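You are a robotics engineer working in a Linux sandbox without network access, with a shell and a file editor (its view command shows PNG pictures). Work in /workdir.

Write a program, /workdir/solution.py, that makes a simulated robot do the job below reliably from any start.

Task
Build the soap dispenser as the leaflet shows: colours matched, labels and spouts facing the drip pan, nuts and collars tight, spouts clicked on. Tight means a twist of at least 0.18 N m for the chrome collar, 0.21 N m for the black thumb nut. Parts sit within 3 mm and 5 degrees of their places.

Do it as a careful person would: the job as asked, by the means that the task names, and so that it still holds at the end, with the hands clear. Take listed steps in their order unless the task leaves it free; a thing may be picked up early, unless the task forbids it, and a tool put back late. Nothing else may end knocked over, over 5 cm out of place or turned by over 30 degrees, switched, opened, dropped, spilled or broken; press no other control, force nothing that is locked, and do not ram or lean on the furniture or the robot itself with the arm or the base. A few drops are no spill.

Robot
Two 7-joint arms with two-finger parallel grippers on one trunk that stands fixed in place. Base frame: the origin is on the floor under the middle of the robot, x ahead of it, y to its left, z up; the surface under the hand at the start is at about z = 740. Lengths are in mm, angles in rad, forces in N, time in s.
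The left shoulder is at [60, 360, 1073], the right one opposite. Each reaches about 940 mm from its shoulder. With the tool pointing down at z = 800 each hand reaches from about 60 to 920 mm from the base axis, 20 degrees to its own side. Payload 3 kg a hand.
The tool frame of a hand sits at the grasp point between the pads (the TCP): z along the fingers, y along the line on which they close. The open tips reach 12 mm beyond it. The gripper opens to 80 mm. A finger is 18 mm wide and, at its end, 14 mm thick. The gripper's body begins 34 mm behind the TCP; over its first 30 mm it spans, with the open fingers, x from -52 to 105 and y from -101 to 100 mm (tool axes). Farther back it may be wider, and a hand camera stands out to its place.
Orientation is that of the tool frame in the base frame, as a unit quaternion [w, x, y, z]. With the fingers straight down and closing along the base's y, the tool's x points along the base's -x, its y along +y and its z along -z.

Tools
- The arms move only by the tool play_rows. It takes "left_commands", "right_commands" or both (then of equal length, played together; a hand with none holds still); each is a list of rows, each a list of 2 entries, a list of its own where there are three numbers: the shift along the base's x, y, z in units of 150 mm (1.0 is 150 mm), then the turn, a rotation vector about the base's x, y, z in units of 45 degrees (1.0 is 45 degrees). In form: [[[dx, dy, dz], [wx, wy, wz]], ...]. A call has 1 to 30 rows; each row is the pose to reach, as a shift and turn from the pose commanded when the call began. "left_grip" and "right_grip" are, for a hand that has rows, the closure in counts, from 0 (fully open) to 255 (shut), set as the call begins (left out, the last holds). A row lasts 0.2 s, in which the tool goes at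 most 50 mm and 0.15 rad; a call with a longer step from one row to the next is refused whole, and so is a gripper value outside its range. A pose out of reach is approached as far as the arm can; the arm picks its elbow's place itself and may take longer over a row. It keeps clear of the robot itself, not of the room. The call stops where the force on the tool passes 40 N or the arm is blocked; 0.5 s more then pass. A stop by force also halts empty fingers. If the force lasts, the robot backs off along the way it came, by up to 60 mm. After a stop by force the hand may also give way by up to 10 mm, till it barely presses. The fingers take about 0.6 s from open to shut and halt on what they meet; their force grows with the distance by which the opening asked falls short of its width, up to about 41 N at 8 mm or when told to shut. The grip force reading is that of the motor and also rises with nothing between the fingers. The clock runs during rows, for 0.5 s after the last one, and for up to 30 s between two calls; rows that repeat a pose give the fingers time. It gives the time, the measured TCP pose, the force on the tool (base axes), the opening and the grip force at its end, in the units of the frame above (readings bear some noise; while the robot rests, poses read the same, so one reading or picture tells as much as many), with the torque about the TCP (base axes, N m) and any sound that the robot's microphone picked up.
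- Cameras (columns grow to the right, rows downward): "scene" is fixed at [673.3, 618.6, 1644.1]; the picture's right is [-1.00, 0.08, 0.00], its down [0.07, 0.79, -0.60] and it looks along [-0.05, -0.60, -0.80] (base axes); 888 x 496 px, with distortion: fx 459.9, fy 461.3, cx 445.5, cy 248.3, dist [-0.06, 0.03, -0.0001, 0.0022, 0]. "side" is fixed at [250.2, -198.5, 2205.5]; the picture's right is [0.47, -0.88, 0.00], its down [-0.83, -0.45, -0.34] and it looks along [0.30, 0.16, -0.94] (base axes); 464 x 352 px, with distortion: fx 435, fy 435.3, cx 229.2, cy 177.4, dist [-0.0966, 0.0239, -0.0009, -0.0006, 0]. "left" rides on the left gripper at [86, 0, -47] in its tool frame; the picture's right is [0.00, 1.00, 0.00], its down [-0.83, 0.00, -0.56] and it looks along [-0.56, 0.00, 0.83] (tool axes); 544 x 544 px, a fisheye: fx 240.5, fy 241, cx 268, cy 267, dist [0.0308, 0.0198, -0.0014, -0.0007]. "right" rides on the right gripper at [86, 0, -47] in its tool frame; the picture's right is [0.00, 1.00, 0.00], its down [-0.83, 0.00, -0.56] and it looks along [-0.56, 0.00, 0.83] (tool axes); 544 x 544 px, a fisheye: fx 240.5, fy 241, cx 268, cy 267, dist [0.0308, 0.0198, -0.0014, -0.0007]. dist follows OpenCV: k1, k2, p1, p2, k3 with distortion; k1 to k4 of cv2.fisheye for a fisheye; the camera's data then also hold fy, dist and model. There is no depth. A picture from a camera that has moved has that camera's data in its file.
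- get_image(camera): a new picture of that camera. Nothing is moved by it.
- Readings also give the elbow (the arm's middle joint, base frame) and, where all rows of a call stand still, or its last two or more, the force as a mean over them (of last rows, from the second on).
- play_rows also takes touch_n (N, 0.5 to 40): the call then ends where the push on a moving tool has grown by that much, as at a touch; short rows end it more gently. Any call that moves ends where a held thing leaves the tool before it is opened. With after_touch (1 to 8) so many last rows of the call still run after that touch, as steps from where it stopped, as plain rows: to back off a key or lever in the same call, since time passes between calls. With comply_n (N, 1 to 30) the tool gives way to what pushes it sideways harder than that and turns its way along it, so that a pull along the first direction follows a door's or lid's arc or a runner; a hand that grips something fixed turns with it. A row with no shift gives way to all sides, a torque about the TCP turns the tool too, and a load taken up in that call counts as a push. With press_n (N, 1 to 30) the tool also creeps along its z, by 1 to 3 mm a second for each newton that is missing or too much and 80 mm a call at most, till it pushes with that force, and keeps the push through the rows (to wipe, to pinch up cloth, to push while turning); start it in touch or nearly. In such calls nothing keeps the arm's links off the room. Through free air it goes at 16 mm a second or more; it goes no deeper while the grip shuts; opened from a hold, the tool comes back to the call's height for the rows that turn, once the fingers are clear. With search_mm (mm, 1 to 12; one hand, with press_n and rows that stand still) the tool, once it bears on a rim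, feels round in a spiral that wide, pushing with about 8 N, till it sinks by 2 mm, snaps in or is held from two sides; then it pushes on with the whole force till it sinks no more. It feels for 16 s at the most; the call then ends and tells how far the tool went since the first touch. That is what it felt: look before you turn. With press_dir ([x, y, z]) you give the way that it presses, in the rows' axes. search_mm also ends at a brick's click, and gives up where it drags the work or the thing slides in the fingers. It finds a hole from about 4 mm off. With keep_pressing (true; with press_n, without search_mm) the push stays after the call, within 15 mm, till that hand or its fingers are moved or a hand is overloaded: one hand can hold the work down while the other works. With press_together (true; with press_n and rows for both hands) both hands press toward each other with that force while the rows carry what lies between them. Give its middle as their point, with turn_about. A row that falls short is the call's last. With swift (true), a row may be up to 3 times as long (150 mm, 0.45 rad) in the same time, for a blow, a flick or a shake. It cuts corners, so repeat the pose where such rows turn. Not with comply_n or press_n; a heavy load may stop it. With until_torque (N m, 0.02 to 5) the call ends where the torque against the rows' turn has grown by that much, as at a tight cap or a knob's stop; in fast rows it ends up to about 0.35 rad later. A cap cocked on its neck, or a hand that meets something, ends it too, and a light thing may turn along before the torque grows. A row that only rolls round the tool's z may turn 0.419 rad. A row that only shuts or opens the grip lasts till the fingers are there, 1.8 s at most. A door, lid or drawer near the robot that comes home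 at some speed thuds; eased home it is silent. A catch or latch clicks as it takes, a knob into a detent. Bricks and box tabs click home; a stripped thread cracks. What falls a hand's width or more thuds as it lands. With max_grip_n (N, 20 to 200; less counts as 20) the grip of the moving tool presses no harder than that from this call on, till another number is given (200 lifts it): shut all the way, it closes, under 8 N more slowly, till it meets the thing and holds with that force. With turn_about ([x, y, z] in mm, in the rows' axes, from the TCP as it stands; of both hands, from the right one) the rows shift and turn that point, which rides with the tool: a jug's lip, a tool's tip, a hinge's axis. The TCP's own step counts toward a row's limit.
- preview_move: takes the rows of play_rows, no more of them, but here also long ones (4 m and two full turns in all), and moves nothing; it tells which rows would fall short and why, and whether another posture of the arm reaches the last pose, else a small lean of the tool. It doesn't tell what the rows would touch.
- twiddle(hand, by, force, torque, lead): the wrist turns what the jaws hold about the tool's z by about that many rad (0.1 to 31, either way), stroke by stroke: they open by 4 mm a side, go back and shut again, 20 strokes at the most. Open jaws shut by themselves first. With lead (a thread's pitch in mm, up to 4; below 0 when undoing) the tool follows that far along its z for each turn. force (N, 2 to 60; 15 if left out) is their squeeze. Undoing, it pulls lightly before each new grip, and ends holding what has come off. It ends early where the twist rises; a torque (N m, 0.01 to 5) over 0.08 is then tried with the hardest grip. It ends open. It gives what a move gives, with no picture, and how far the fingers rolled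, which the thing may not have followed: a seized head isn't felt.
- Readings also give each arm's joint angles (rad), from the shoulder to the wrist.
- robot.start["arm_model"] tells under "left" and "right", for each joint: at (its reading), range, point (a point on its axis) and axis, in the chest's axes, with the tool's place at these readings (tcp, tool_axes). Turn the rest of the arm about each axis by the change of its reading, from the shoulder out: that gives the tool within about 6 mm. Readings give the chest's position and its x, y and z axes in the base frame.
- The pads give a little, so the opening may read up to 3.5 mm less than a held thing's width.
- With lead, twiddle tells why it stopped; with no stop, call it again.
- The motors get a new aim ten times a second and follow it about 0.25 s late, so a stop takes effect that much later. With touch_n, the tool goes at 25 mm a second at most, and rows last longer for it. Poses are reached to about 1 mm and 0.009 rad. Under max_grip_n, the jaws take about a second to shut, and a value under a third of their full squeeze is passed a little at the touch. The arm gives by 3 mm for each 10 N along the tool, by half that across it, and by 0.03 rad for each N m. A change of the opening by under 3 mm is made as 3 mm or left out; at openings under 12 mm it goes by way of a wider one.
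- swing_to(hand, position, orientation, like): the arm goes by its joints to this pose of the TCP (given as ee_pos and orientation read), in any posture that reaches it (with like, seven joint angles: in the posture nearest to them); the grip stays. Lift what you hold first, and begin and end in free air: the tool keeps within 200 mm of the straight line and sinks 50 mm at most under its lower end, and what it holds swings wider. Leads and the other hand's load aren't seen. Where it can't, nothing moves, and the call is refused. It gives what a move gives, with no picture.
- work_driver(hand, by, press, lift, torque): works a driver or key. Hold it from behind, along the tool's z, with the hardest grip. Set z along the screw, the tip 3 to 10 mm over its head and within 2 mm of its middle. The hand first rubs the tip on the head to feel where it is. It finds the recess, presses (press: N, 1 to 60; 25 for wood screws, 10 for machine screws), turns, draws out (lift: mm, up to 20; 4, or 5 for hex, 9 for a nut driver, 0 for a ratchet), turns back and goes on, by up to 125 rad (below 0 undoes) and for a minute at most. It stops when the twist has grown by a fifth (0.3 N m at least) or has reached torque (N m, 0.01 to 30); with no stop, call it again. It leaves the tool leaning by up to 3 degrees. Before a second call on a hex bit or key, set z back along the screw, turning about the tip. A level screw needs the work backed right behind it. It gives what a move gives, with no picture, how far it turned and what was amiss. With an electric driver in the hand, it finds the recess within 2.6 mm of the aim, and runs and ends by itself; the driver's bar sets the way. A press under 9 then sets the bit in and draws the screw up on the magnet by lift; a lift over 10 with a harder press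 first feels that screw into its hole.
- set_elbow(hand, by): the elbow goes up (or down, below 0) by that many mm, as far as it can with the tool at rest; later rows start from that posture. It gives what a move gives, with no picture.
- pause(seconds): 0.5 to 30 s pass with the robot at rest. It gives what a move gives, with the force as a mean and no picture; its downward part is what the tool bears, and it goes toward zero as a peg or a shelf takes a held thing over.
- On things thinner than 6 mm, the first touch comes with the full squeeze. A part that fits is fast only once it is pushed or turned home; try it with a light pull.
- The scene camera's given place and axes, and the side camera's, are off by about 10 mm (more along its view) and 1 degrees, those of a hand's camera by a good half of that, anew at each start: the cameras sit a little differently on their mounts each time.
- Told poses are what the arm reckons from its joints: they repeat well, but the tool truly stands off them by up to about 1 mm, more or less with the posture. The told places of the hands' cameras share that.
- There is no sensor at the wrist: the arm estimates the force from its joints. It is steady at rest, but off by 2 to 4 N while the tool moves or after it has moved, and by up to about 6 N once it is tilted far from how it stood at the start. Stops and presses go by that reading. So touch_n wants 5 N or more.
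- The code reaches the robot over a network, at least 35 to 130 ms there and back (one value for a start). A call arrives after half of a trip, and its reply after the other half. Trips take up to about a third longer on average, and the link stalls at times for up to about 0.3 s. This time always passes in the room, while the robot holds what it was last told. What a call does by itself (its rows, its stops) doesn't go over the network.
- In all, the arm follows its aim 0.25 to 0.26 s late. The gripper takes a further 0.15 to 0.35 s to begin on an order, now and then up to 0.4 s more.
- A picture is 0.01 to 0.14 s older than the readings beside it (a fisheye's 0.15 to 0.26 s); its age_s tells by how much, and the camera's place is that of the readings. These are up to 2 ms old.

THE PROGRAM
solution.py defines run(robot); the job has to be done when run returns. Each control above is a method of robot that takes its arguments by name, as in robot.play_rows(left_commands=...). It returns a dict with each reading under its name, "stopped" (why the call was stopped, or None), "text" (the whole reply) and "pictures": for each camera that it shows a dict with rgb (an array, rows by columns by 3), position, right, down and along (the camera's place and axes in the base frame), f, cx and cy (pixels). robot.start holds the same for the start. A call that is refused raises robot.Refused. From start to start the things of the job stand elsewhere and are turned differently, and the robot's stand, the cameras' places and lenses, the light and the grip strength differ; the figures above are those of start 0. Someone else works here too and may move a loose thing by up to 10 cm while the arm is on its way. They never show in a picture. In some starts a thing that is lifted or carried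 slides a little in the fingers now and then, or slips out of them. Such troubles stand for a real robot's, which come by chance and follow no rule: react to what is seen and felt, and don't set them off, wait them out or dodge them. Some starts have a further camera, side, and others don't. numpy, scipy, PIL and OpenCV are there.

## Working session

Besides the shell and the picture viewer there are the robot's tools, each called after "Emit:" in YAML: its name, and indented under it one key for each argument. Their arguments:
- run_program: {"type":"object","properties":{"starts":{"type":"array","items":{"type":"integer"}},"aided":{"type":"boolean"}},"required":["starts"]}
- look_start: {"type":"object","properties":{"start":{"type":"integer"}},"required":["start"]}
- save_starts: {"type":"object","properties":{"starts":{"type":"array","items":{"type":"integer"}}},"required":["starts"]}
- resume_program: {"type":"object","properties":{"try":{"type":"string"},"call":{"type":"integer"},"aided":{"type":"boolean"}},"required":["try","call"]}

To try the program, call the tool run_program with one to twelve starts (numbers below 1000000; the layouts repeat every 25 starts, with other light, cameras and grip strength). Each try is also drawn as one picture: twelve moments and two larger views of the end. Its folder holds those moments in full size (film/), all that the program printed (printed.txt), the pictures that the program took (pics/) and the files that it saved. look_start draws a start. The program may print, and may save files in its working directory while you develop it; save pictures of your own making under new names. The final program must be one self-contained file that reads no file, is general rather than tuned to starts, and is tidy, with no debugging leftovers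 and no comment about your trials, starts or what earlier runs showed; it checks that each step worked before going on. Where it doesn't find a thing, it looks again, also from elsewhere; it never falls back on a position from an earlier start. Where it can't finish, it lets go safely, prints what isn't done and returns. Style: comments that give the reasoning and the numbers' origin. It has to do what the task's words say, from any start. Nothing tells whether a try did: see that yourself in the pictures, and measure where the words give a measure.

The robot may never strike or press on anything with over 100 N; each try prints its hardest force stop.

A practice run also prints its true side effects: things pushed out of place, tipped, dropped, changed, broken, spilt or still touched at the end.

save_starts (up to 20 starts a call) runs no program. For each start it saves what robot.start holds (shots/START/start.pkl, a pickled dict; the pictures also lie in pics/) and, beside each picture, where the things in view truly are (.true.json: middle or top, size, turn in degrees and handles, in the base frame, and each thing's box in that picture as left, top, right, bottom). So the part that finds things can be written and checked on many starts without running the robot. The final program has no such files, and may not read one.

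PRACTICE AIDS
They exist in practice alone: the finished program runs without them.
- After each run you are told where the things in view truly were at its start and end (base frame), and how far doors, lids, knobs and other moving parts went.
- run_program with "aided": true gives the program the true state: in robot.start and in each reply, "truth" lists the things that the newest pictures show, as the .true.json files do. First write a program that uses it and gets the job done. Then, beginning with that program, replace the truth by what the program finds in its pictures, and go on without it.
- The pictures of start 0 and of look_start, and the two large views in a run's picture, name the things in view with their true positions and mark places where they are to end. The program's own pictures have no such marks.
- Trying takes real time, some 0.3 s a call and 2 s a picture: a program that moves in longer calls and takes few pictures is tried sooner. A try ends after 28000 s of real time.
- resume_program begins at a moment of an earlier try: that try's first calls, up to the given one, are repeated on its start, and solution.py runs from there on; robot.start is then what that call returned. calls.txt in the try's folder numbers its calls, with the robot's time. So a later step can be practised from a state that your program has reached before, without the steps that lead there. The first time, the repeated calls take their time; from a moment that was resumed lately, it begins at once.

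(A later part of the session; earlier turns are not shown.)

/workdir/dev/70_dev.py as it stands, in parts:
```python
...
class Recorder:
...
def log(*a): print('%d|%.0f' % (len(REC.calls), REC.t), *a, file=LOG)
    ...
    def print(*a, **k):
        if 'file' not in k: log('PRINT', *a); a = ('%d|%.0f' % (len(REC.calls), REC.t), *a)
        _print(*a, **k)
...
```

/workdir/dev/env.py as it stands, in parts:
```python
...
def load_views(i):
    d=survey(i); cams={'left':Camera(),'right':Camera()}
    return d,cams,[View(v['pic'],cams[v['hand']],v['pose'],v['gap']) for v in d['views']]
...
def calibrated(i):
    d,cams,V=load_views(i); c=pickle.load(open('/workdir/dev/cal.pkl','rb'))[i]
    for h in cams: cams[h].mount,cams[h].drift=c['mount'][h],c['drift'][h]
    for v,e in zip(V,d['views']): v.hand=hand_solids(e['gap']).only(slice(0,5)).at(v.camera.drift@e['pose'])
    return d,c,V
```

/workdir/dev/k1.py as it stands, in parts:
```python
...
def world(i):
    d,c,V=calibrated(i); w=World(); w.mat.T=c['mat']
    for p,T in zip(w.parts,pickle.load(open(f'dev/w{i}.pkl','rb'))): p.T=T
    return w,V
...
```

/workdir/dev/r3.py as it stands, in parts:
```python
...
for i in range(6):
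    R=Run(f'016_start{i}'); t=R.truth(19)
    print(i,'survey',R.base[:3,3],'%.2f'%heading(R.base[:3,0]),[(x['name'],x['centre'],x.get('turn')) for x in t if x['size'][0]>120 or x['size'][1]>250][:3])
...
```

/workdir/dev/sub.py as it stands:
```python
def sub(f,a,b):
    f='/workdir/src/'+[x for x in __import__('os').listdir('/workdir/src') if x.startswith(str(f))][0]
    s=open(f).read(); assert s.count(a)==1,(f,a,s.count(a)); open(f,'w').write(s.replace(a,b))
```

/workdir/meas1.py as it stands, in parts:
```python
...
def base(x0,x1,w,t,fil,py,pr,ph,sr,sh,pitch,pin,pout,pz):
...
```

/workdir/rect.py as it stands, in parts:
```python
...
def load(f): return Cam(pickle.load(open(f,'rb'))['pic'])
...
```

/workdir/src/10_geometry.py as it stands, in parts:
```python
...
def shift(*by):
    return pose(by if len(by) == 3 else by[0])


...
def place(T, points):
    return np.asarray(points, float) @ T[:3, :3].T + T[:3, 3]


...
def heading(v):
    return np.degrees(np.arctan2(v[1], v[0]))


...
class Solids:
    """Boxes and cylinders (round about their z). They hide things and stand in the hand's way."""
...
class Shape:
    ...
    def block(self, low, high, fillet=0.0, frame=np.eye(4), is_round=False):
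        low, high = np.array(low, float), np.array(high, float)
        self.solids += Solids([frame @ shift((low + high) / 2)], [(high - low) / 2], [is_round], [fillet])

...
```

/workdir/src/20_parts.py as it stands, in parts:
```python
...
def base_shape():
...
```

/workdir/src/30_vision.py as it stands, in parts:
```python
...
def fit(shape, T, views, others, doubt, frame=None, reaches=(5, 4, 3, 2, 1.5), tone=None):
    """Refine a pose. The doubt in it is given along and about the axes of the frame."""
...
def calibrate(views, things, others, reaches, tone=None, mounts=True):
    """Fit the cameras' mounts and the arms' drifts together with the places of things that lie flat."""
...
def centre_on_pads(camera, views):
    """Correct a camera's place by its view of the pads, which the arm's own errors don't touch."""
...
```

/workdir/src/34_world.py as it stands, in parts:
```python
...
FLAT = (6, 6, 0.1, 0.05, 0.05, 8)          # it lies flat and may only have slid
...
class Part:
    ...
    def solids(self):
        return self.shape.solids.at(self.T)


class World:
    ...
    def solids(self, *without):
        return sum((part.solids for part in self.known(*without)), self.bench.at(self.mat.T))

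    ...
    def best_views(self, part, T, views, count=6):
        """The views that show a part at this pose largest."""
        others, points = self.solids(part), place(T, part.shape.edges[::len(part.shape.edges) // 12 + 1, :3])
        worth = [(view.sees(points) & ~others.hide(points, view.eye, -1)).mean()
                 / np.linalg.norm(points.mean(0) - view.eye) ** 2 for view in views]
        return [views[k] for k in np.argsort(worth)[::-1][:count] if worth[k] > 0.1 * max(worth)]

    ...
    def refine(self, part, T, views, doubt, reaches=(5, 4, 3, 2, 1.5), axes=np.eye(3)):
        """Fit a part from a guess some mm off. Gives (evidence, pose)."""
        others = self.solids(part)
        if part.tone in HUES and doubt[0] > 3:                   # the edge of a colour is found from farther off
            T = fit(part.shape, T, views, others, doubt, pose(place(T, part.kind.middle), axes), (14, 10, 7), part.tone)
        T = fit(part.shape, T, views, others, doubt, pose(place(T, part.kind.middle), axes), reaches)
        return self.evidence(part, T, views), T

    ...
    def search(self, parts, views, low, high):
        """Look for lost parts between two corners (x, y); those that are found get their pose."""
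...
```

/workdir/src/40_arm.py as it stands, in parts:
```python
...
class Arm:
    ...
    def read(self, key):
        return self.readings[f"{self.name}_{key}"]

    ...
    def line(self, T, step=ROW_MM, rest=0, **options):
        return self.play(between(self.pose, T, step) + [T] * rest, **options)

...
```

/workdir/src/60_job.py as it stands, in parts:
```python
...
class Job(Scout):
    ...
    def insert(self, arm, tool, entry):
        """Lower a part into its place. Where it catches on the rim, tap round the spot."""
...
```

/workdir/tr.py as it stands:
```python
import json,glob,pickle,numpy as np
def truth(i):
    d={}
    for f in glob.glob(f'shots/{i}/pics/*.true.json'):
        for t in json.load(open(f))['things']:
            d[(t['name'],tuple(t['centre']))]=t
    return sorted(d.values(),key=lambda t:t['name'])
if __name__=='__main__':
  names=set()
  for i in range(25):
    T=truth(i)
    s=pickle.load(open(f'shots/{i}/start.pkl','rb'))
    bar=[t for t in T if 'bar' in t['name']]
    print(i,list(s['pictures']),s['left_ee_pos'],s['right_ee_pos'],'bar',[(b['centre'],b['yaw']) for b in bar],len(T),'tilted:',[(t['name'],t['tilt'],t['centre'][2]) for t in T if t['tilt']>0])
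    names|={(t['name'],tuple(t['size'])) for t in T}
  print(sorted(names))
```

```bash
cd /workdir && sed -i 's/t=R.truth(19)/t=R.truth(4)/' dev/r3.py && python dev/r3.py
```

```text
0 survey [783.67 -59.49 760.02] 0.08 [('white drip pan', [623.0, -60.0, 755.0], None), ('steel grid', [674.0, -449.0, 758.0], None), ('steel locking bar', [871.0, -60.0, 762.0], None)]
1 survey [783.3  -60.7  759.97] 0.13 [('white drip pan', [623.0, -60.0, 755.0], None), ('steel grid', [611.0, -406.0, 758.0], None), ('steel locking bar', [871.0, -60.0, 762.0], None)]
   19 l   none [-0.52 -0.17 -0.11] e0.90/0.88  a [-0.4   0.55 -0.03] e0.80/0.76  b [-0.37  0.44 -0.03] e0.80/0.80  c [-0.58  1.02 -0.14] e0.78/0.62
   22 r   none [-0.07 -0.09 -0.09] e0.83/0.82  a [-0.12 -0.51 -0.08] e0.62/0.59  b [-0.11 -0.19 -0.15] e0.68/0.64  c [-0.14 -0.82 -0.03] e0.57/0.52
   25 l   none [0.37 0.38 0.27] e0.35/0.35  a [0.31 0.48 0.29] e0.39/0.37  b [0.24 0.46 0.26] e0.39/0.37  c [0.4  0.5  0.33] e0.38/0.36
   26 l   none [0.81 0.43 0.35] e0.37/0.19  a [-0.54  0.43 -0.23] e0.39/0.22  b [-0.25  0.4  -0.12] e0.39/0.22  c [0.01 0.44 0.01] e0.39/0.21
   29 r   none [ 0.24 -1.08  0.02] e0.66/0.65  a [-1.39 -0.84 -0.09] e0.64/0.56  b [-1.33 -0.2  -0.07] e0.69/0.60  c [-1.44 -0.86 -0.09] e0.64/0.49
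   32 r   none [ 0.62  0.63 -0.04] e0.49/0.42  a [ 1.44 -0.39 -0.76] e0.48/0.44  b [ 1.5  -0.38 -0.78] e0.49/0.44  c [ 1.45 -0.44 -0.79] e0.46/0.41
   37 l   none [-0.66  0.32 -0.12] e0.67/0.62  a [-0.69  0.31 -0.13] e0.65/0.61  b [-0.7   0.31 -0.13] e0.66/0.62  c [-0.69  0.29 -0.13] e0.65/0.61
2 survey [783.83 -59.74 760.04] 0.03 [('white drip pan', [600.0, -23.0, 755.0], None), ('steel grid', [665.0, -323.0, 758.0], None), ('steel locking bar', [871.0, -60.0, 762.0], None)]
   19 r   none [-0.32  0.54 -0.08] e0.91/0.86  a [-0.57 -0.79  0.07] e0.70/0.61  b [-0.54 -0.64  0.04] e0.73/0.63  c [-0.66 -1.22  0.14] e0.68/0.53
   20 r   none [-0.06  0.69 -0.09] e0.88/0.87  a [-0.39 -0.84  0.12] e0.69/0.62  b [-0.36 -0.7   0.1 ] e0.69/0.65  c [-0.48 -1.32  0.17] e0.68/0.53
   21 r   none [-0.16  0.48 -0.18] e0.87/0.84  a [-0.47 -0.96  0.04] e0.70/0.59  b [-0.44 -0.81  0.02] e0.72/0.62  c [-0.51 -1.46  0.07] e0.67/0.51
   24 r   none [-0.23  0.34 -0.16] e0.90/0.83  a [-0.45 -0.81 -0.  ] e0.70/0.61  b [-0.41 -0.66 -0.03] e0.71/0.64  c [-0.53 -1.14  0.05] e0.68/0.53
   25 r   none [-0.36  0.76 -0.17] e0.88/0.72  a [-0.77 -1.08  0.06] e0.66/0.45  b [-0.74 -0.92  0.05] e0.67/0.48  c [-0.81 -1.47  0.09] e0.63/0.36
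   28 r   none [-0.3  -0.35  0.3 ] e0.69/0.59  a [-0.3  -0.78  0.3 ] e0.58/0.48  b [-0.34 -0.59  0.3 ] e0.55/0.54  c [-0.31 -1.17  0.29] e0.45/0.31
   31 l   none [-0.71  0.2  -0.05] e0.44/0.54  a [-0.72  0.2  -0.06] e0.44/0.54  b [-0.74  0.19 -0.07] e0.45/0.54  c [-0.7   0.21 -0.05] e0.45/0.54
   34 r   none [-0.05 -1.28  0.11] e0.41/0.27  a [-1.8  -0.76 -0.04] e0.61/0.35  b [-1.73 -0.63 -0.06] e0.61/0.38  c [-1.04 -1.26  0.56] e0.45/0.26
   37 r   none [ 0.54  0.83 -0.08] e0.62/0.51  a [ 0.64  0.55 -0.26] e0.54/0.49  b [-1.42 -0.41  0.01] e0.44/0.50  c [ 0.53  0.75 -0.13] e0.54/0.48
   42 l   none [-0.93 -0.49 -0.12] e0.84/0.81  a [-0.91 -0.36 -0.09] e0.65/0.55  b [-0.9   0.14 -0.08] e0.71/0.58  c [-0.92 -0.35 -0.1 ] e0.62/0.53
   43 l   none [-0.95 -0.51 -0.08] e0.81/0.76  a [-0.93 -0.36 -0.06] e0.65/0.53  b [-0.93 -0.15 -0.05] e0.72/0.57  c [-0.94 -0.4  -0.07] e0.63/0.51
3 survey [783.66 -59.79 760.03] -0.01 [('white drip pan', [617.0, 7.0, 755.0], None), ('steel grid', [671.0, -326.0, 758.0], None), ('steel locking bar', [871.0, -60.0, 762.0], None)]
   19 r   none [-0.05 -0.41  0.23] e0.75/0.76  a [-0.14 -0.43  0.29] e0.60/0.58  b [-0.15 -0.26  0.29] e0.62/0.60  c [-0.11 -0.85  0.28] e0.57/0.54
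4 survey [784.   -60.42 760.03] -0.01 [('white drip pan', [623.0, -60.0, 755.0], None), ('steel grid', [628.0, -320.0, 758.0], None), ('steel locking bar', [871.0, -60.0, 762.0], None)]
   19 l   none [-0.84  2.09 -0.46] e0.80/0.70  a [-0.94 -0.11 -0.02] e0.73/0.62  b [-0.94 -0.32 -0.  ] e0.75/0.65  c [-0.98  0.48 -0.05] e0.72/0.56
5 survey [783.66 -60.03 760.03] 0.00 [('white drip pan', [610.0, -79.0, 755.0], None), ('steel grid', [628.0, -320.0, 758.0], None), ('steel locking bar', [871.0, -60.0, 762.0], None)]
   19 l   none [-0.42  0.16 -0.06] e0.86/0.85  a [-0.36  0.09 -0.04] e0.71/0.70  b [-0.37 -0.34 -0.05] e0.72/0.71  c [-0.44  0.35 -0.06] e0.71/0.66
   22 r   none [-0.19 -0.34  0.09] e0.69/0.66  a [-1.12  0.16  0.5 ] e0.74/0.68  b [-1.09 -0.04  0.51] e0.76/0.70  c [-1.27 -0.47  0.59] e0.63/0.64
   25 l   none [-0.18  0.16  0.08] e0.41/0.37  a [-0.16  0.24  0.13] e0.41/0.38  b [-0.19  0.23  0.12] e0.42/0.38  c [-0.18  0.19  0.11] e0.41/0.37
   28 r   none [0.58 0.91 0.01] e0.48/0.33  a [0.58 0.72 0.08] e0.53/0.42  b [0.57 0.79 0.05] e0.53/0.42  c [0.39 0.07 0.36] e0.49/0.41
   31 l   none [-0.26  1.99 -0.2 ] e0.64/0.62  a [-0.54  1.24 -0.  ] e0.69/0.52  b [-0.44  1.12 -0.02] e0.70/0.54  c [-0.84  1.53  0.09] e0.71/0.39
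   32 l   none [-0.45  1.6  -0.19] e0.63/0.62  a [-0.54  1.08 -0.12] e0.74/0.59  b [-0.47  0.98 -0.13] e0.75/0.63  c [-0.85  1.4  -0.01] e0.75/0.41
   33 l   none [-0.04  1.4  -0.21] e0.64/0.63  a [-0.59  1.    0.06] e0.71/0.61  b [-0.52  0.88  0.03] e0.72/0.64  c [-0.84  1.29  0.14] e0.73/0.43
none [-0.17  0.34 -0.04] [0.46 0.81 0.17]
a [-0.44 -0.07 -0.  ] [0.63 0.67 0.22]
b [-0.49 -0.05  0.  ] [0.62 0.57 0.21]
c [-0.46 -0.17  0.06] [0.61 0.91 0.26]
```

```bash
cd /workdir && cat dev/s2.py dev/sv.py; ls dev | head -100; grep -v "^[0-9|]* *[lr] \(travel\|line\|grip\)" runs/016_start2/log.txt | sed -n 1,60p | cut -c1-170
```

```text
exec(open('/workdir/dev/env.py').read())
from tr import truth
def build(i,show=None):
    d,c,V=calibrated(i); y0=c['y0']; t0=time.time(); w=World(); w.mat.T=c['mat']; w.base.T=c['base']; w.bar.T=c['bar']; M=c['mat']; txt=[]
    w.find_leaflet(V)
    for p,y in zip(w.tiles,(345,205,275)): e,p.T=w.refine(p,M@shift(-120,y,0),w.best_views(p,M@shift(-120,y,0),V),FLAT); txt+=['t%.2f'%e]*int(e<.45)
    for p,y in zip(w.pumps,(-230,-285,-340)): e,p.T=w.refine(p,M@shift(110,y,94),w.best_views(p,M@shift(110,y,94),V),FLAT); txt+=['p%.2f'%e]*int(e<.45)
    tru=truth(i); ims=[]
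    class Spy(list):
        def __iter__(s):
            for p in list.__iter__(s):
                yield p
                r=w.results
                if not r: txt.append(p.name+' NONE'); continue
                r=[(e,int(T[2,2]<.7)+int(T[2,2]<-.7),T) for e,T in r]; e,k,T=r[0]; m=place(T,p.kind.middle); alt=[x for x in r[1:] if np.linalg.norm(place(x[2],p.kind.middle)-m)>25]; same=[x for x in r[1:] if x[1]!=k and np.linalg.norm(place(x[2],p.kind.middle)-m)<=25]
                tt=[np.linalg.norm(np.array(t['centre'])-m) for t in tru if p.name.split()[-1] in t['name'] and (p.tone not in POCKETS or p.tone in t['name'])]
                tilt=angle_between(T[:3,2],Z)
                if e<.5 or k or tilt>1 or (same and e-same[0][0]<.05) or (tt and 2.5<min(tt)<40) or (p in (w.nuts[1],w.collars[2]) and alt and alt[0][0]>.25): txt.append('%s%s %.2f/%.2f/%.2f%s%s%s'%((p.tone or '')[:1],p.kind.name[:3],e,same[0][0] if same else 0,alt[0][0] if alt else 0,' r%d'%k if k else '',' t%.0f'%tilt if tilt>1 else '',' d%.0f'%min(tt) if tt and 2.5<min(tt) else ''))
                vs=w.best_views(p,T,V,1)
                if vs: ims.append(label(overlay(vs[0],[(p.shape,T)],122,pad=6,others=w.solids(p)),'%.2f'%e))
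    w.search(Spy([p for p in w.parts if p.T is None]),V,(545,y0-570),(1010,y0+570))
    print(i,'%.0fs'%(time.time()-t0),' | '.join(txt),flush=True)
    return w,np.hstack([cv2.copyMakeBorder(x[:122,:122],0,124-min(122,x.shape[0]),0,124-min(122,x.shape[1]),0) for x in ims]+[np.zeros((124,124,3),np.uint8)]*(13-len(ims)))
if __name__=='__main__':
    for i in map(int,sys.argv[1:]):
        w,im=build(i); cv2.imwrite(f'v/d{i}.png',label(im,'       #%d'%i)); pickle.dump([p.T for p in w.parts],open(f'dev/w{i}.pkl','wb'))
import pickle,glob,numpy as np,cv2,sys
def survey(i):
    f=glob.glob(f'/workdir/runs/01[345]_start{i}/survey.pkl')[0]; return pickle.load(open(f,'rb'))
if __name__=='__main__':
    d=survey(int(sys.argv[1])); ims=[(255*(v['pic']['rgb'][:420,:,::-1]/255)**.7).astype(np.uint8) for v in d['views']]
    for k,im in enumerate(ims): cv2.putText(im,str(k),(5,25),0,.8,(0,0,255),2)
    a=np.vstack([np.hstack(ims[r*4:r*4+4]) for r in range(4)]); cv2.imwrite('/workdir/v/a.png',cv2.resize(a,None,fx=.85,fy=.85,interpolation=cv2.INTER_AREA))
    print({k:(type(v).__name__) for k,v in d['start'].items()}); print(d['views'][0]['pic'].keys()); print(d['start']['pictures']['scene'].keys())
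70_dev.py
all.sh
cal.pkl
cal.py
cal2.py
cal3.py
env.py
f1.py
f2.py
f3.py
f4.py
f5.py
fake.py
fing.pkl
k1.py
k2.py
l1.py
l2.py
o1.py
p1.py
p2.py
pall.sh
r1.py
r2.py
r3.py
r4.py
rec.py
s1.py
s2.py
s3.py
s4.py
sub.py
survey.py
sv.py
t1.py
t2.py
t3.py
t4.py
w0.pkl
w1.pkl
w10.pkl
w11.pkl
w12.pkl
w13.pkl
w14.pkl
w15.pkl
w16.pkl
w17.pkl
w18.pkl
w19.pkl
w2.pkl
w20.pkl
w21.pkl
w22.pkl
w23.pkl
w24.pkl
w3.pkl
w4.pkl
w5.pkl
w6.pkl
w7.pkl
w8.pkl
w9.pkl
6|6 MAT 0.61 740.0,-65.0 2.9999999999969997
6|6 SURVEY 
39|57   fit begin base e0.62 d 0.1,-0.0,0.0 r -0.0,-0.0,0.0  pic 17
39|57   fit begin bar e0.88 d -0.0,0.2,0.0 r -0.0,-0.0,0.0 tru 0.0,-0.2,-0.5 pic 17
39|57   fit begin gtile e0.00 d -0.1,-0.5,0.0 r -0.0,-0.0,-0.0 tru 0.4,140.0,-0.0 pic 17
39|57   fit begin gtile e0.00 d 0.1,-0.4,0.0 r -0.0,-0.0,-0.0 tru 0.3,69.8,-0.0 pic 17
39|57   fit begin gtile e0.60 d 0.1,-0.8,-0.1 r -0.0,0.0,-0.2 tru 0.4,0.3,0.1 pic 17
39|57   fit begin otile e0.74 d -0.1,-0.5,-0.0 r 0.0,0.0,-0.1 tru 0.4,-0.0,0.0 pic 17
39|57   fit begin ptile e0.00 d -0.1,-0.6,0.0 r -0.0,-0.0,-0.1 tru 0.4,70.0,-0.0 pic 17
39|57   fit begin ptile e0.63 d 0.1,-0.5,0.0 r -0.0,0.0,-0.1 tru 0.3,-0.1,0.0 pic 17
39|57   fit begin pump e0.64 d 0.4,-0.8,0.0 r 0.0,0.0,-0.0 tru -0.5,0.1,-0.5 pic 17
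39|57   fit begin pump e0.64 d 0.3,-0.9,0.0 r 0.0,0.0,-0.0 tru -0.5,0.1,-0.5 pic 17
39|57   fit begin pump e0.65 d 0.3,-1.3,0.0 r -0.0,0.0,-0.0 tru -0.5,0.5,-0.5 pic 17
39|57 SEARCH search_table 31s gflask 854.5,186.1,803.4 t0 e0.68 ; oflask 799.8,311.9,803.6 t0 e0.73 ; pflask 957.8,297.6,795.5 t0 e0.68 ; pan 599.9,-23.5,755.0 t0 e0.86 ;
39|57 LABEL gflask ok
39|57 LABEL oflask 17.8,17.8,0.0,0.0,0.0,0.0,3.7,3.7
39|57 LABEL pflask ok
39|57 PLAN pan 599.9,-23.5,755.0 t0  right lean 0>0 w2/16 final cost 0.4
41|92   fit approach pan e0.93 d 0.4,0.6,-0.0 r 0.0,-0.0,-0.1 tru -0.4,-0.1,0.0 pic 18
43|96     r lower 12 578.4,-18.4,765.1 d -0.4,0.2,-0.2 a0.2 F 0.9,0.2,-1.0 Mz0.13 j-0.623 g16.1/0  
47|101   fit check_hold pan e0.82 d -0.2,0.3,-0.3 r -0.2,0.0,-0.1 tru -0.1,-0.5,-2.5 pic 19
47|101   fit check_hosts base e0.60 d 0.2,3.4,0.1 r 0.0,-0.0,-0.4  pic 19
49|103     r lower 3 691.8,-55.1,784.9 d -0.2,0.7,-0.4 a0.3 F 1.6,1.1,-0.6 Mz0.07 j-0.969 g1.8/36  
50|104     r lower 3 692.4,-56.1,783.2 d 0.4,-0.3,12.9 a0.5 F 1.6,0.4,0.0 Mz-0.07 j-0.972 g1.8/36 3 (right hand): the force on the tool changed by as much as  
51|105     r lower 3 692.1,-55.6,783.1 d 0.1,0.2,12.8 a0.5 F 0.6,-1.7,1.0 Mz-0.05 j-0.972 g1.8/36 2 (right hand): the force on the tool changed by as much as  
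52|106     r insert 2 692.4,-56.3,785.1 d -0.7,-0.5,-1.0 a0.5 F 1.6,0.7,-2.4 Mz-0.07 j-0.963 g1.8/36  
53|108     r lower 3 692.3,-55.7,783.5 d -0.8,0.1,13.2 a0.0 F 2.3,-0.4,-0.1 Mz-0.02 j-0.965 g1.8/36 3 (right hand): the force on the tool changed by as much as  
54|109     r lower 3 692.7,-55.8,783.0 d -0.4,0.0,12.7 a0.1 F 0.1,0.0,-0.7 Mz-0.10 j-0.965 g1.8/36 2 (right hand): the force on the tool changed by as much as  
55|110     r insert 2 693.0,-55.6,785.8 d 0.4,-0.7,-0.2 a0.1 F 0.6,-0.2,-1.3 Mz-0.21 j-0.965 g1.8/36  
56|111     r lower 4 692.8,-54.6,783.1 d 0.2,0.3,12.8 a0.1 F 1.3,1.2,0.1 Mz-0.02 j-0.963 g1.8/36 3 (right hand): the force on the tool changed by as much as  
57|112     r lower 3 692.8,-54.5,783.1 d 0.2,0.4,12.8 a0.1 F 1.2,1.8,-0.6 Mz-0.04 j-0.963 g1.8/37 2 (right hand): the force on the tool changed by as much as  
58|113     r insert 2 691.2,-55.2,786.3 d -0.3,-0.3,0.2 a0.1 F 1.9,0.2,-1.0 Mz-0.11 j-0.963 g1.8/36  
59|114     r lower 4 691.4,-55.2,782.9 d -0.1,-0.3,12.6 a0.1 F 2.0,0.6,-1.2 Mz-0.01 j-0.963 g1.8/36 2 (right hand): the force on the tool changed by as much as  
60|115     r lower 3 691.7,-54.9,783.0 d 0.2,-0.0,12.7 a0.5 F 1.6,0.0,-1.2 Mz-0.05 j-0.958 g1.8/36 3 (right hand): the force on the tool changed by as much as  
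61|116     r insert 2 690.9,-56.3,785.5 d -0.0,-0.5,-0.5 a0.4 F 2.2,0.5,0.1 Mz-0.08 j-0.963 g1.8/36  
62|118     r lower 4 690.9,-55.9,783.9 d -0.0,-0.1,13.6 a0.2 F 2.8,-1.0,-0.7 Mz0.04 j-0.965 g1.8/36 3 (right hand): the force on the tool changed by as much as  
63|119     r lower 3 691.1,-55.6,782.9 d 0.2,0.2,12.6 a0.3 F 1.9,-0.3,-1.3 Mz0.01 j-0.965 g1.8/36 3 (right hand): the force on the tool changed by as much as  
64|120     r lower 3 691.0,-56.3,782.9 d 0.1,-0.5,12.6 a0.3 F -0.4,-0.2,-1.2 Mz0.01 j-0.965 g1.8/36 3 (right hand): the force on the tool changed by as much as  
65|121     r insert 2 690.8,-57.1,785.5 d -0.6,-0.3,-0.4 a0.6 F 1.0,-0.8,-1.1 Mz-0.07 j-0.963 g1.8/36  
66|122     r lower 4 691.1,-57.3,783.3 d -0.4,-0.5,13.0 a0.5 F 1.2,0.4,-1.4 Mz-0.03 j-0.962 g1.8/36 2 (right hand): the force on the tool changed by as much as  
67|123     r lower 3 691.6,-56.6,782.9 d 0.1,0.2,12.6 a0.5 F 0.8,0.3,-1.8 Mz-0.05 j-0.962 g1.8/36 2 (right hand): the force on the tool changed by as much as  
68|124     r insert 2 692.2,-57.3,785.3 d -0.3,-0.5,-0.6 a0.2 F 0.3,-0.4,-1.6 Mz0.00 j-0.969 g1.8/36  
69|125     r lower 4 692.4,-57.5,782.9 d -0.1,-0.7,12.6 a0.2 F 0.4,0.4,-1.0 Mz0.08 j-0.969 g1.8/36 3 (right hand): the force on the tool changed by as much as  
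70|126     r lower 3 692.6,-57.3,782.9 d 0.0,-0.5,12.6 a0.2 F 0.6,1.0,-0.1 Mz0.05 j-0.967 g1.8/36 2 (right hand): the force on the tool changed by as much as  
71|127     r insert 2 693.2,-53.8,785.7 d -0.7,0.9,-0.2 a0.4 F -1.4,-0.2,-2.6 Mz-0.17 j-0.963 g1.8/36  
72|129     r lower 4 693.5,-54.1,783.2 d -0.4,0.6,12.9 a0.5 F 1.0,1.2,-0.5 Mz-0.10 j-0.958 g1.8/36 3 (right hand): the force on the tool changed by as much as  
73|130     r lower 3 693.1,-54.2,783.0 d -0.8,0.5,12.7 a0.3 F -0.3,0.1,-0.4 Mz-0.05 j-0.956 g1.8/36 2 (right hand): the force on the tool changed by as much as  
74|131     r insert 2 692.3,-53.7,786.2 d 0.3,-0.1,0.2 a0.3 F -0.1,1.0,-1.1 Mz-0.19 j-0.969 g1.8/36  
75|132     r lower 4 692.5,-53.9,783.1 d 0.5,-0.3,12.8 a0.3 F 0.6,0.5,-1.6 Mz0.03 j-0.969 g1.8/36 3 (right hand): the force on the tool changed by as much as  
76|133     r lower 3 692.4,-53.9,783.1 d 0.4,-0.3,12.8 a0.5 F 0.6,-0.1,-0.8 Mz0.00 j-0.969 g1.8/36 2 (right hand): the force on the tool changed by as much as  
77|134     r insert 2 691.1,-54.5,786.3 d 1.0,0.2,0.2 a0.1 F 1.4,-0.3,-2.1 Mz-0.10 j-0.962 g1.8/36  
78|135     r lower 4 690.8,-54.7,783.7 d 0.7,0.0,13.4 a0.2 F 0.2,0.6,-0.7 Mz0.03 j-0.960 g1.8/37 3 (right hand): the force on the tool changed by as much as  
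79|136     r lower 3 691.0,-54.6,783.1 d 0.9,0.1,12.8 a0.3 F 1.8,-0.8,-0.7 Mz0.02 j-0.955 g1.8/36 2 (right hand): the force on the tool changed by as much as  
80|137     r insert 2 690.3,-56.9,787.0 d 0.2,0.0,0.9 a0.4 F 3.4,1.5,-2.9 Mz0.08 j-0.962 g1.8/36  
81|139     r lower 4 690.3,-56.4,783.6 d 0.2,0.5,13.3 a0.4 F 1.4,0.9,-0.8 Mz0.11 j-0.967 g1.8/36 3 (right hand): the force on the tool changed by as much as  
82|140     r lower 3 690.2,-56.7,783.7 d 0.1,0.2,13.4 a0.4 F 2.5,1.4,-1.6 Mz0.19 j-0.969 g1.8/36 2 (right hand): the force on the tool changed by as much as  
83|141     r insert 2 691.1,-58.3,786.8 d -0.9,-0.3,0.1 a0.3 F 1.7,-0.4,-1.1 Mz-0.05 j-0.960 g1.8/36  
84|142     r lower 4 691.5,-58.6,782.9 d -0.5,-0.6,12.6 a0.3 F 1.4,1.0,-0.4 Mz0.08 j-0.958 g1.8/36 3 (right hand): the force on the tool changed by as much as  
85|143     r lower 3 691.6,-58.6,782.9 d -0.4,-0.6,12.6 a0.3 F 0.6,0.3,0.0 Mz0.02 j-0.958 g1.8/36 2 (right hand): the force on the tool changed by as much as  
86|144     r insert 2 693.1,-56.7,784.7 d -0.8,0.2,-1.2 a0.2 F -1.4,0.7,-1.1 Mz-0.16 j-0.965 g1.8/36  
```

```bash
cd /workdir && grep -h "check_hold\|verify" runs/016_start*/log.txt | cut -c1-130; python - <<'E'
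import glob,re
n=f=0
for p in sorted(glob.glob('/workdir/runs/016_start*/log.txt')):
    L=[l for l in open(p) if re.search(r' [lr] \w+ \d+ ',l)]
    for a,b in zip(L,L[1:]):
        if ' lower ' in a:
            n+=1
            if 'force on the tool' in a and ' lower ' in b:
                za=float(a.split()[4].split(',')[2]); zb=float(b.split()[4].split(',')[2])
                if za-zb>1.2: f+=1; print(p[-14:-8],a[:95],'->',zb)
print(n,f)
E
```

```text
48|103   fit check_hold pan e0.96 d -0.1,0.1,1.3 r -0.2,-0.0,0.1 tru 0.9,-0.4,-1.2 pic 19
61|117   fit verify pan e0.97 d -0.2,1.2,0.3 r 0.1,-0.1,0.0 tru 0.5,-0.4,-0.2 pic 20
61|117   fit verify pan e0.96 d -0.3,1.2,1.1 r 0.0,-0.2,0.0 tru 0.6,-0.4,-1.0 pic 20
70|136   fit check_hold grid e0.69 d -0.2,-0.4,0.4 r 0.3,-0.0,0.1 tru 0.7,0.6,0.2 pic 22
109|178   fit verify grid e0.62 d -1.0,1.2,-0.2 r -0.1,-0.0,-0.2 tru 0.8,-3.1,0.1 pic 23
109|178   fit verify grid e0.75 d -1.2,-2.7,-0.4 r 1.5,-1.5,-0.2 tru 0.9,0.8,0.3 pic 23
118|196   fit check_hold gtile e0.93 d 0.0,0.3,-2.6 r 1.2,-0.1,0.3 tru 0.7,0.7,0.1 pic 25
161|243   fit check_hold gtile e0.91 d -0.1,0.2,-2.1 r 0.3,-0.1,0.3 tru 0.1,0.9,-0.1 pic 26
169|252   fit verify gtile e0.88 d -0.7,-0.1,0.0 r 0.0,-0.1,0.3 tru 1.1,0.7,-0.0 pic 27
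169|252   fit verify gtile e0.79 d -0.7,5.5,12.8 r 2.9,0.6,-0.0 tru 1.1,-4.9,-12.8 pic 27
178|269   fit check_hold otile e0.66 d 0.1,-0.2,-0.5 r -1.1,0.1,0.2 tru -0.1,0.3,0.5 pic 29
184|276   fit verify otile e0.75 d -0.1,-0.1,-0.0 r -0.0,-0.1,0.0 tru -0.2,0.3,0.0 pic 30
184|276   fit verify otile e0.72 d -0.2,2.7,3.0 r -5.8,-0.4,-0.2 tru -0.1,-2.6,-2.9 pic 30
192|290   fit check_hold ptile e0.48 d 0.1,-0.0,-0.1 r 1.5,-0.1,-0.1 tru 0.6,1.2,0.3 pic 32
213|313   fit verify ptile e0.65 d -0.5,-0.4,-0.0 r -0.0,-0.1,0.1 tru 0.3,0.5,0.0 pic 33
213|313   fit verify ptile e0.63 d -0.5,-5.8,4.6 r -0.4,-1.7,0.2 tru 0.3,5.9,-4.6 pic 33
222|334   fit check_hold bar e0.85 d 0.0,0.1,0.2 r 0.2,-0.8,0.1 tru 0.5,0.9,-0.4 pic 35
235|360   fit check_hold gflask e0.55 d 0.7,0.1,0.5 r 0.3,1.2,-0.1 tru -0.4,0.4,-0.2 pic 37
241|367   fit verify gflask e0.69 d 0.2,-0.4,-0.0 r 0.1,-0.1,-0.2 tru 0.1,0.7,-0.5 pic 38
241|367   fit verify gflask e0.71 d 0.5,-0.4,0.6 r -0.1,-1.3,0.0 tru -0.2,0.7,-1.1 pic 38
47|101   fit check_hold pan e0.82 d -0.2,0.3,-0.3 r -0.2,0.0,-0.1 tru -0.1,-0.5,-2.5 pic 19
91|150   fit check_hold pan e0.82 d 0.0,0.6,-1.0 r -0.3,-0.0,0.2 tru 0.4,-0.1,-2.1 pic 20
135|198   fit check_hold pan e0.82 d -0.0,-0.3,-0.4 r -0.1,0.0,0.0 tru -0.3,0.1,-1.2 pic 21
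178|246   fit check_hold pan e0.64 d -0.1,-0.4,-2.7 r -0.9,0.2,0.3 tru -0.3,-0.3,0.6 pic 22
190|264   fit check_hold pan e0.85 d -0.1,0.2,-0.1 r -0.5,0.0,-0.1 tru -0.1,-0.4,-1.6 pic 24
234|314   fit check_hold pan e0.82 d -0.1,0.3,0.3 r -0.1,0.0,-0.1 tru -0.2,-0.3,-0.6 pic 25
273|358   fit verify pan e0.93 d -0.5,0.6,-0.1 r 0.1,-0.0,0.1 tru -0.1,-2.4,-0.1 pic 26
273|358   fit verify pan e0.94 d -0.4,0.6,-0.9 r 0.1,-3.0,0.1 tru -0.2,-2.4,0.6 pic 26
281|372   fit check_hold grid e0.72 d -0.1,0.0,0.2 r 0.2,-0.0,-0.0 tru -0.1,0.2,-0.1 pic 28
287|380   fit verify grid e0.80 d 0.1,0.4,-0.2 r -0.2,-0.0,0.1 tru -0.2,0.2,0.3 pic 29
287|380   fit verify grid e0.78 d 0.4,0.5,-0.8 r 0.1,1.6,0.0 tru -0.4,0.1,0.8 pic 29
296|398   fit check_hold gtile e0.93 d 0.0,0.2,-0.1 r 0.2,-0.2,0.2 tru 0.6,0.1,0.7 pic 31
314|418   fit verify gtile e0.85 d -0.9,0.1,-0.0 r -0.0,-0.1,0.2 tru 0.5,0.4,-0.4 pic 32
314|418   fit verify gtile e0.76 d -0.8,5.3,13.9 r 0.1,0.4,-0.1 tru 0.3,-4.7,-14.2 pic 32
323|436   fit check_hold otile e0.72 d -0.0,-0.0,-0.1 r -0.8,0.0,0.2 tru -0.2,0.3,-0.1 pic 34
330|444   fit verify otile e0.78 d -0.5,-0.1,-0.0 r -0.0,-0.1,-0.7 tru -0.5,0.4,-0.3 pic 35
330|444   fit verify otile e0.67 d 0.3,0.2,0.6 r -4.7,1.3,1.9 tru -1.3,0.1,-0.9 pic 35
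338|458   fit check_hold ptile e0.59 d -0.2,0.0,0.9 r 0.2,0.1,-0.1 tru 0.1,0.4,-0.7 pic 37
377|502   fit verify ptile e0.71 d -0.6,0.1,0.0 r 0.0,-0.0,-0.3 tru 0.4,-1.2,-0.3 pic 38
377|502   fit verify ptile e0.79 d -0.1,1.8,0.2 r -12.2,1.6,1.4 tru -0.0,-2.9,-0.5 pic 38
386|524   fit check_hold bar e0.80 d -0.4,0.0,0.1 r 0.1,-0.5,-0.1 tru 0.3,-0.3,-0.2 pic 40
399|553   fit check_hold gflask e0.26 d -0.3,0.1,0.5 r -2.1,1.1,0.2 tru 0.6,-0.5,-0.4 pic 42
442|602   fit check_hold gflask e0.22 d -0.1,0.0,0.5 r -3.4,1.9,0.1 tru -0.8,-0.9,0.0 pic 43
486|653   fit verify gflask e0.51 d -0.3,0.7,-0.0 r -0.0,-0.1,-0.4 tru 0.3,-0.9,-0.8 pic 44
486|653   fit verify gflask e0.63 d -0.0,2.2,-2.1 r 1.3,-0.4,-1.2 tru 0.0,-2.4,1.3 pic 44
47|98   fit check_hold pan e0.90 d -0.2,0.4,0.6 r 0.2,0.0,-0.1 tru 0.1,-0.0,-1.1 pic 19
72|124   fit verify pan e0.95 d 1.4,-0.5,0.2 r -0.0,0.0,-0.7 tru 0.3,0.3,-0.3 pic 20
72|124   fit verify pan e0.86 d 1.4,-0.9,-3.3 r -3.0,0.3,-0.8 tru 0.2,0.7,3.3 pic 20
48|106   fit check_hold pan e0.92 d -0.2,-0.0,1.2 r -0.2,0.0,0.0 tru 0.5,-0.3,-1.3 pic 19
60|120   fit verify pan e0.96 d 0.2,1.3,0.1 r 0.0,0.0,-0.5 tru 0.8,-0.4,-0.0 pic 20
60|120   fit verify pan e0.94 d 0.4,1.5,-2.2 r -3.2,-2.8,-0.4 tru 0.7,-0.6,2.2 pic 20
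48|102   fit check_hold pan e0.95 d -0.1,0.1,1.3 r -0.2,-0.0,-0.0 tru 0.1,-0.2,-1.8 pic 19
60|115   fit verify pan e0.96 d 0.6,1.2,0.0 r 0.0,-0.0,0.0 tru 1.3,-0.7,-0.0 pic 20
60|115   fit verify pan e0.97 d 0.9,1.2,1.5 r -0.5,-2.3,0.0 tru 1.1,-0.7,-1.4 pic 20
69|133   fit check_hold grid e0.67 d 0.1,0.0,0.5 r 0.2,-0.0,-0.0 tru 0.2,0.1,-0.9 pic 22
108|174   fit verify grid e0.73 d 0.2,-1.3,0.1 r -0.0,-0.0,-0.2 tru -0.1,-0.5,0.1 pic 23
108|174   fit verify grid e0.73 d 0.2,-1.4,0.5 r -0.3,-0.3,-0.2 tru -0.1,-0.5,-0.3 pic 23
117|191   fit check_hold gtile e0.92 d 0.0,0.2,-2.7 r 0.9,-0.1,0.3 tru 0.9,0.4,0.5 pic 25
133|208   fit verify gtile e0.84 d -0.2,0.2,0.0 r 0.0,-0.1,0.6 tru -0.1,0.8,-0.0 pic 26
133|208   fit verify gtile e0.77 d -0.1,4.9,9.9 r -1.2,-0.7,0.1 tru -0.3,-3.9,-9.8 pic 26
142|226   fit check_hold otile e0.77 d 0.2,-0.1,0.5 r -0.1,-0.0,0.0 tru -0.6,0.3,-0.1 pic 28
152|236   fit verify otile e0.77 d -0.3,0.1,0.1 r -0.0,0.0,0.1 tru -1.0,0.0,-0.1 pic 29
152|236   fit verify otile e0.80 d -1.8,-0.1,1.0 r 0.1,0.3,0.3 tru 0.5,0.2,-1.0 pic 29
161|254   fit check_hold ptile e0.64 d -0.2,0.0,-2.3 r -0.4,0.1,-0.4 tru -0.2,0.7,-0.2 pic 31
205|300   fit check_hold ptile e0.57 d -0.2,0.1,0.3 r 0.0,0.0,0.0 tru -0.0,3.3,-1.9 pic 32
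248|346   fit check_hold ptile e0.64 d -0.3,0.0,0.8 r 0.2,0.1,-0.1 tru 0.8,3.1,-2.7 pic 33
291|393   fit check_hold ptile e0.70 d -0.2,0.0,-0.3 r 0.2,0.0,-0.1 tru 0.8,2.5,-1.5 pic 34
start1 57|113     l lower 3 690.9,-60.7,780.4 d -0.3,0.1,10.1 a0.7 F 1.1,-0.9,0.0 Mz-0.21 j-0.759 g2.0 -> 777.0
start1 164|246     l lower 4 748.9,11.9,803.1 d 0.3,0.0,16.7 a0.6 F 0.3,-1.9,0.8 Mz0.22 j-0.962 g2.8/3 -> 795.7
start2 193|267     r lower 3 691.6,-55.8,782.1 d -0.6,-0.3,12.2 a0.3 F 1.5,0.6,-0.3 Mz0.12 j-0.941 g2. -> 780.6
start2 326|440     r lower 4 749.7,-60.0,800.8 d 0.7,-0.1,14.2 a0.2 F 0.6,-0.8,-0.4 Mz-0.01 j-1.014 g3 -> 793.1
start2 481|647     l lower 5 782.9,9.4,878.1 d -0.7,0.4,19.1 a0.4 F -1.9,1.0,-0.4 Mz-0.05 j1.566 g23.2 -> 876.4
start2 482|648     l lower 4 782.5,9.5,876.4 d -1.1,0.5,17.4 a0.4 F -3.0,3.3,-3.0 Mz-0.22 j1.566 g23.2 -> 865.2
start3 68|120     r lower 3 691.6,-62.0,779.4 d 0.7,-0.5,9.5 a0.3 F 1.6,0.3,0.7 Mz0.06 j-0.974 g2.2/31 -> 777.1
start5 148|232     r lower 4 746.8,-59.9,802.3 d -0.5,-0.8,13.8 a0.4 F -1.8,-1.8,0.0 Mz0.06 j1.175 g42 -> 795.4
483 8
```

```bash
cd /workdir && python - <<'E'
import sys; sys.path.insert(0,'dev')
from sub import sub
sub(20,'''            s.block((25, -27.4, 0), (27.4, 27.4, 18), frame=wall)
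            s.line(*place(wall, [(25, -25, 18), (25, 25, 18)]), -wall[:3, 0], Z)
            s.line(*place(wall, [(27.4, -27.4, 18), (27.4, 27.4, 18)]), wall[:3, 0], Z)
''','''            s.block((25, -27.6, 0), (27.6, 27.6, 20.5), frame=wall)      # its flared lip shows no sharp edge
''')
E
cat > dev/r5.py <<'E'
exec(open('/workdir/dev/env.py').read())
out=[]
for i in map(int,sys.argv[1:]):
    d,cams,views=load_views(i); c=pickle.load(open('/workdir/dev/cal.pkl','rb'))[i]; world=World(); mat,base,bar=world.mat,world.base,world.bar
    mat.T=shift(3,-2,0)@c['mat']
    calibrate(views, [mat], lambda thing: Solids(), (12, 8, 5, 4), "teal")
    calibrate(views, [mat], lambda thing: Solids(), (5, 4, 3, 3, 2))
    base.T, bar.T = mat.T @ shift(35, 0, 12), mat.T @ shift(123, 0, 12)
    others = lambda thing: world.solids(thing)
    calibrate(views, [mat, base, bar], others, (5, 4, 4, 3, 3, 2.5, 2, 2))
    for cam in cams.values(): centre_on_pads(cam, views)
    calibrate(views, [mat, base, bar], others, (4, 3, 2.5, 2, 2), mounts=False)
    e,T=world.refine(base,base.T,world.best_views(base,base.T,views),FLAT)
    f=lambda T,x:np.r_[T[:2,3]-(x,c['y0']),heading(T[:3,0])]
    print(i,f(mat.T,748),f(bar.T,871),f(base.T,783),f(T,783),'%.2f'%e,flush=True)
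E
(python dev/r5.py 0 2 4 6 8 10 12 > /tmp/a1 &  python dev/r5.py 1 3 5 7 9 11 13 > /tmp/a2; wait); cat /tmp/a1 /tmp/a2; grep -h -B1 "grip 1" runs/016_start[125]/log.txt | grep lower | cut -c1-100 | awk '$5 ~ /^7[0-9][0-9]/' | head -40
```

```text
0 [0.03 0.38 0.02] [0.39 0.47 0.04] [0.41 0.33 0.06] [0.58 0.26 0.01] 0.63
2 [-0.24  0.5   0.01] [0.   0.1  0.05] [0.4  0.06 0.04] [ 0.52 -0.02 -0.01] 0.62
4 [0.24 0.1  0.03] [ 0.29 -0.19 -0.02] [ 0.6  -0.32 -0.06] [ 0.72 -0.46 -0.06] 0.58
6 [ 0.44 -0.25 -0.01] [0.63 0.13 0.01] [1.05 0.18 0.02] [1.14 0.16 0.  ] 0.55
8 [0.28 0.46 0.  ] [0.59 0.33 0.02] [ 1.    0.2  -0.03] [ 1.13  0.14 -0.04] 0.61
10 [0.31 0.8  0.12] [0.6  1.11 0.16] [1.04 0.81 0.07] [0.97 0.64 0.07] 0.58
12 [0.37 0.55 0.02] [0.46 0.81 0.1 ] [0.88 0.47 0.06] [1.03 0.48 0.07] 0.58
1 [-0.43 -0.06 -0.03] [-0.3  -0.76 -0.02] [ 0.15 -1.13  0.02] [ 0.1  -1.05  0.09] 0.63
3 [-0.09  0.42  0.03] [0.31 0.38 0.02] [0.57 0.07 0.02] [0.61 0.11 0.06] 0.59
5 [ 0.18 -0.15 -0.03] [ 0.78  0.27 -0.05] [ 0.81  0.02 -0.08] [ 0.91 -0.1  -0.07] 0.59
7 [-0.16  0.58  0.03] [0.17 0.32 0.11] [ 0.43 -0.11  0.11] [ 0.32 -0.26  0.17] 0.59
9 [0.   1.1  0.02] [ 0.27  0.09 -0.01] [0.75 0.07 0.01] [ 0.84  0.05 -0.02] 0.62
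11 [-0.16  1.18  0.14] [0.22 1.03 0.16] [0.55 0.5  0.16] [0.51 0.52 0.17] 0.63
13 [-0.16 -0.04  0.01] [0.21 0.09 0.03] [ 0.38 -0.02  0.01] [0.43 0.04 0.05] 0.62
106|175     r lower 3 713.5,-61.9,787.8 d 0.3,0.2,6.3 a0.4 F 1.7,0.0,1.3 Mz-0.08 j-0.953 g3.2/34 3 (
166|249     l lower 2 748.7,11.7,795.6 d 0.1,-0.2,9.2 a0.1 F -1.1,-1.5,0.9 Mz0.08 j-0.958 g2.8/34 2 
181|273     r lower 4 748.7,-61.1,792.2 d -0.6,-0.3,7.0 a0.3 F 0.7,0.0,1.2 Mz-0.05 j-0.974 g3.2/34 4
210|310     r lower 4 748.9,-135.8,794.1 d 0.3,-0.8,7.5 a0.4 F 1.4,0.6,0.6 Mz-0.10 j-1.145 g3.2/34 4
238|364     l lower 6 781.2,12.6,865.5 d -0.2,0.6,6.9 a0.0 F 0.1,-1.1,0.5 Mz0.09 j0.271 g22.8/34 6 (
284|377     r lower 5 713.9,-60.0,788.6 d 0.9,0.0,7.1 a0.3 F 0.2,-0.1,-1.0 Mz0.11 j-0.995 g3.2/36 5 
311|415     l lower 4 747.5,12.0,792.5 d 0.2,-0.3,6.6 a0.1 F -0.5,0.7,0.3 Mz-0.02 j-0.958 g3.0/36 4 
327|441     r lower 3 748.8,-60.0,793.1 d -0.2,-0.1,6.5 a0.4 F 1.5,0.5,0.4 Mz0.05 j-1.004 g3.0/36 3 
374|499     r lower 4 749.0,-134.5,794.6 d -0.1,0.2,7.0 a0.1 F 2.4,0.4,0.7 Mz0.16 j-1.176 g3.0/36 4 
483|650     l lower 4 782.5,8.9,865.2 d -1.1,-0.1,6.2 a0.3 F -3.2,3.5,0.0 Mz-0.32 j1.573 g23.2/36 4 
105|171     r lower 3 715.2,-59.9,788.0 d 0.4,0.4,6.6 a0.2 F -1.4,-0.6,1.0 Mz0.01 j-0.972 g3.4/34 3 
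130|205     l lower 2 748.0,12.9,795.7 d 0.1,-0.8,9.1 a0.3 F -0.3,-4.1,-0.5 Mz-0.04 j-0.941 g2.9/34 
149|234     r lower 3 746.9,-59.1,795.4 d -0.4,-0.0,6.9 a0.1 F -2.3,-0.9,1.6 Mz0.01 j1.190 g42.9/34 
```

```bash
cd /workdir && cat > dev/r6.py <<'E'
exec(open('/workdir/dev/env.py').read())
full=base_shape(); e=full.edges
def sel(m): s=copy.copy(full); s.edges=e[m]; return s
plate=e[:,2]<0.1; plate&=(e[:,6:12]!=0).any(1)
parts={'posts':(sel(~plate),None),'front':(sel(plate&(e[:,0]<-99)&(abs(e[:,4])>.9)),0),'back':(sel(plate&(e[:,0]>30)&(abs(e[:,4])>.9)),0),'left':(sel(plate&(e[:,1]>145)&(abs(e[:,3])>.9)),1),'right':(sel(plate&(e[:,1]<-145)&(abs(e[:,3])>.9)),1)}
A=[]
for i in range(0,25,2):
    d,c,V=calibrated(i); w=World(); w.mat.T=c['mat']; w.bar.T=c['bar']; B=shift(783,c['y0'],760); row=[c['mat'][0,3]-748,c['mat'][1,3]-c['y0'],c['bar'][0,3]-871]
    for k,(s,ax) in parts.items():
        dbt=[2,2,1e-3,1e-3,1e-3,1e-3]
        if ax is not None: dbt[1-ax]=1e-3
        T=fit(s,B,V,w.solids(),dbt,reaches=(3,2,1.5)); row+=list((T-B)[:2,3]) if ax is None else [(T-B)[ax,3]]
    A.append(row); print(i,np.array(row))
print(np.mean(A,0),np.std(A,0))
E
python dev/r6.py
```

```text
0 [ 0.03  0.31  0.25  0.38  0.14  0.72 -0.16  0.29  0.85]
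2 [-0.32  0.68 -0.11  0.31  0.    0.68 -0.52 -0.12  0.43]
4 [ 0.22  0.09  0.22  0.41 -0.29  0.9  -0.17 -0.73  0.09]
6 [ 0.48 -0.41  0.57  1.08  0.23  1.22 -0.06  0.05  0.58]
8 [ 0.16  0.57  0.47  0.75  0.07  1.19 -0.03  0.17  0.59]
10 [ 0.13  0.86  0.48  0.93  0.53  1.16 -0.31  0.61  1.27]
12 [ 0.35  0.35  0.35  0.7   0.47  1.01 -0.34  0.34  0.9 ]
14 [-0.01  0.79 -0.29  0.1   0.07  0.52 -0.72  0.09  0.61]
16 [ 0.24 -0.79  0.39  0.65 -0.63  0.91  0.   -1.28 -0.24]
18 [-0.18  0.12 -0.11  0.44 -0.51  0.6  -0.45 -0.86  0.37]
20 [ 0.36 -0.96  0.36  0.81 -0.46  0.87 -0.02 -0.69  0.53]
22 [ 0.01 -0.35 -0.29  0.19 -0.33  0.69 -0.73 -0.32  0.48]
24 [ 0.73  0.58  0.77  0.83 -0.22  1.32  0.17 -0.15  0.21]
[ 0.17  0.14  0.24  0.58 -0.07  0.91 -0.26 -0.2   0.51] [0.27 0.58 0.32 0.29 0.35 0.25 0.27 0.53 0.36]
```

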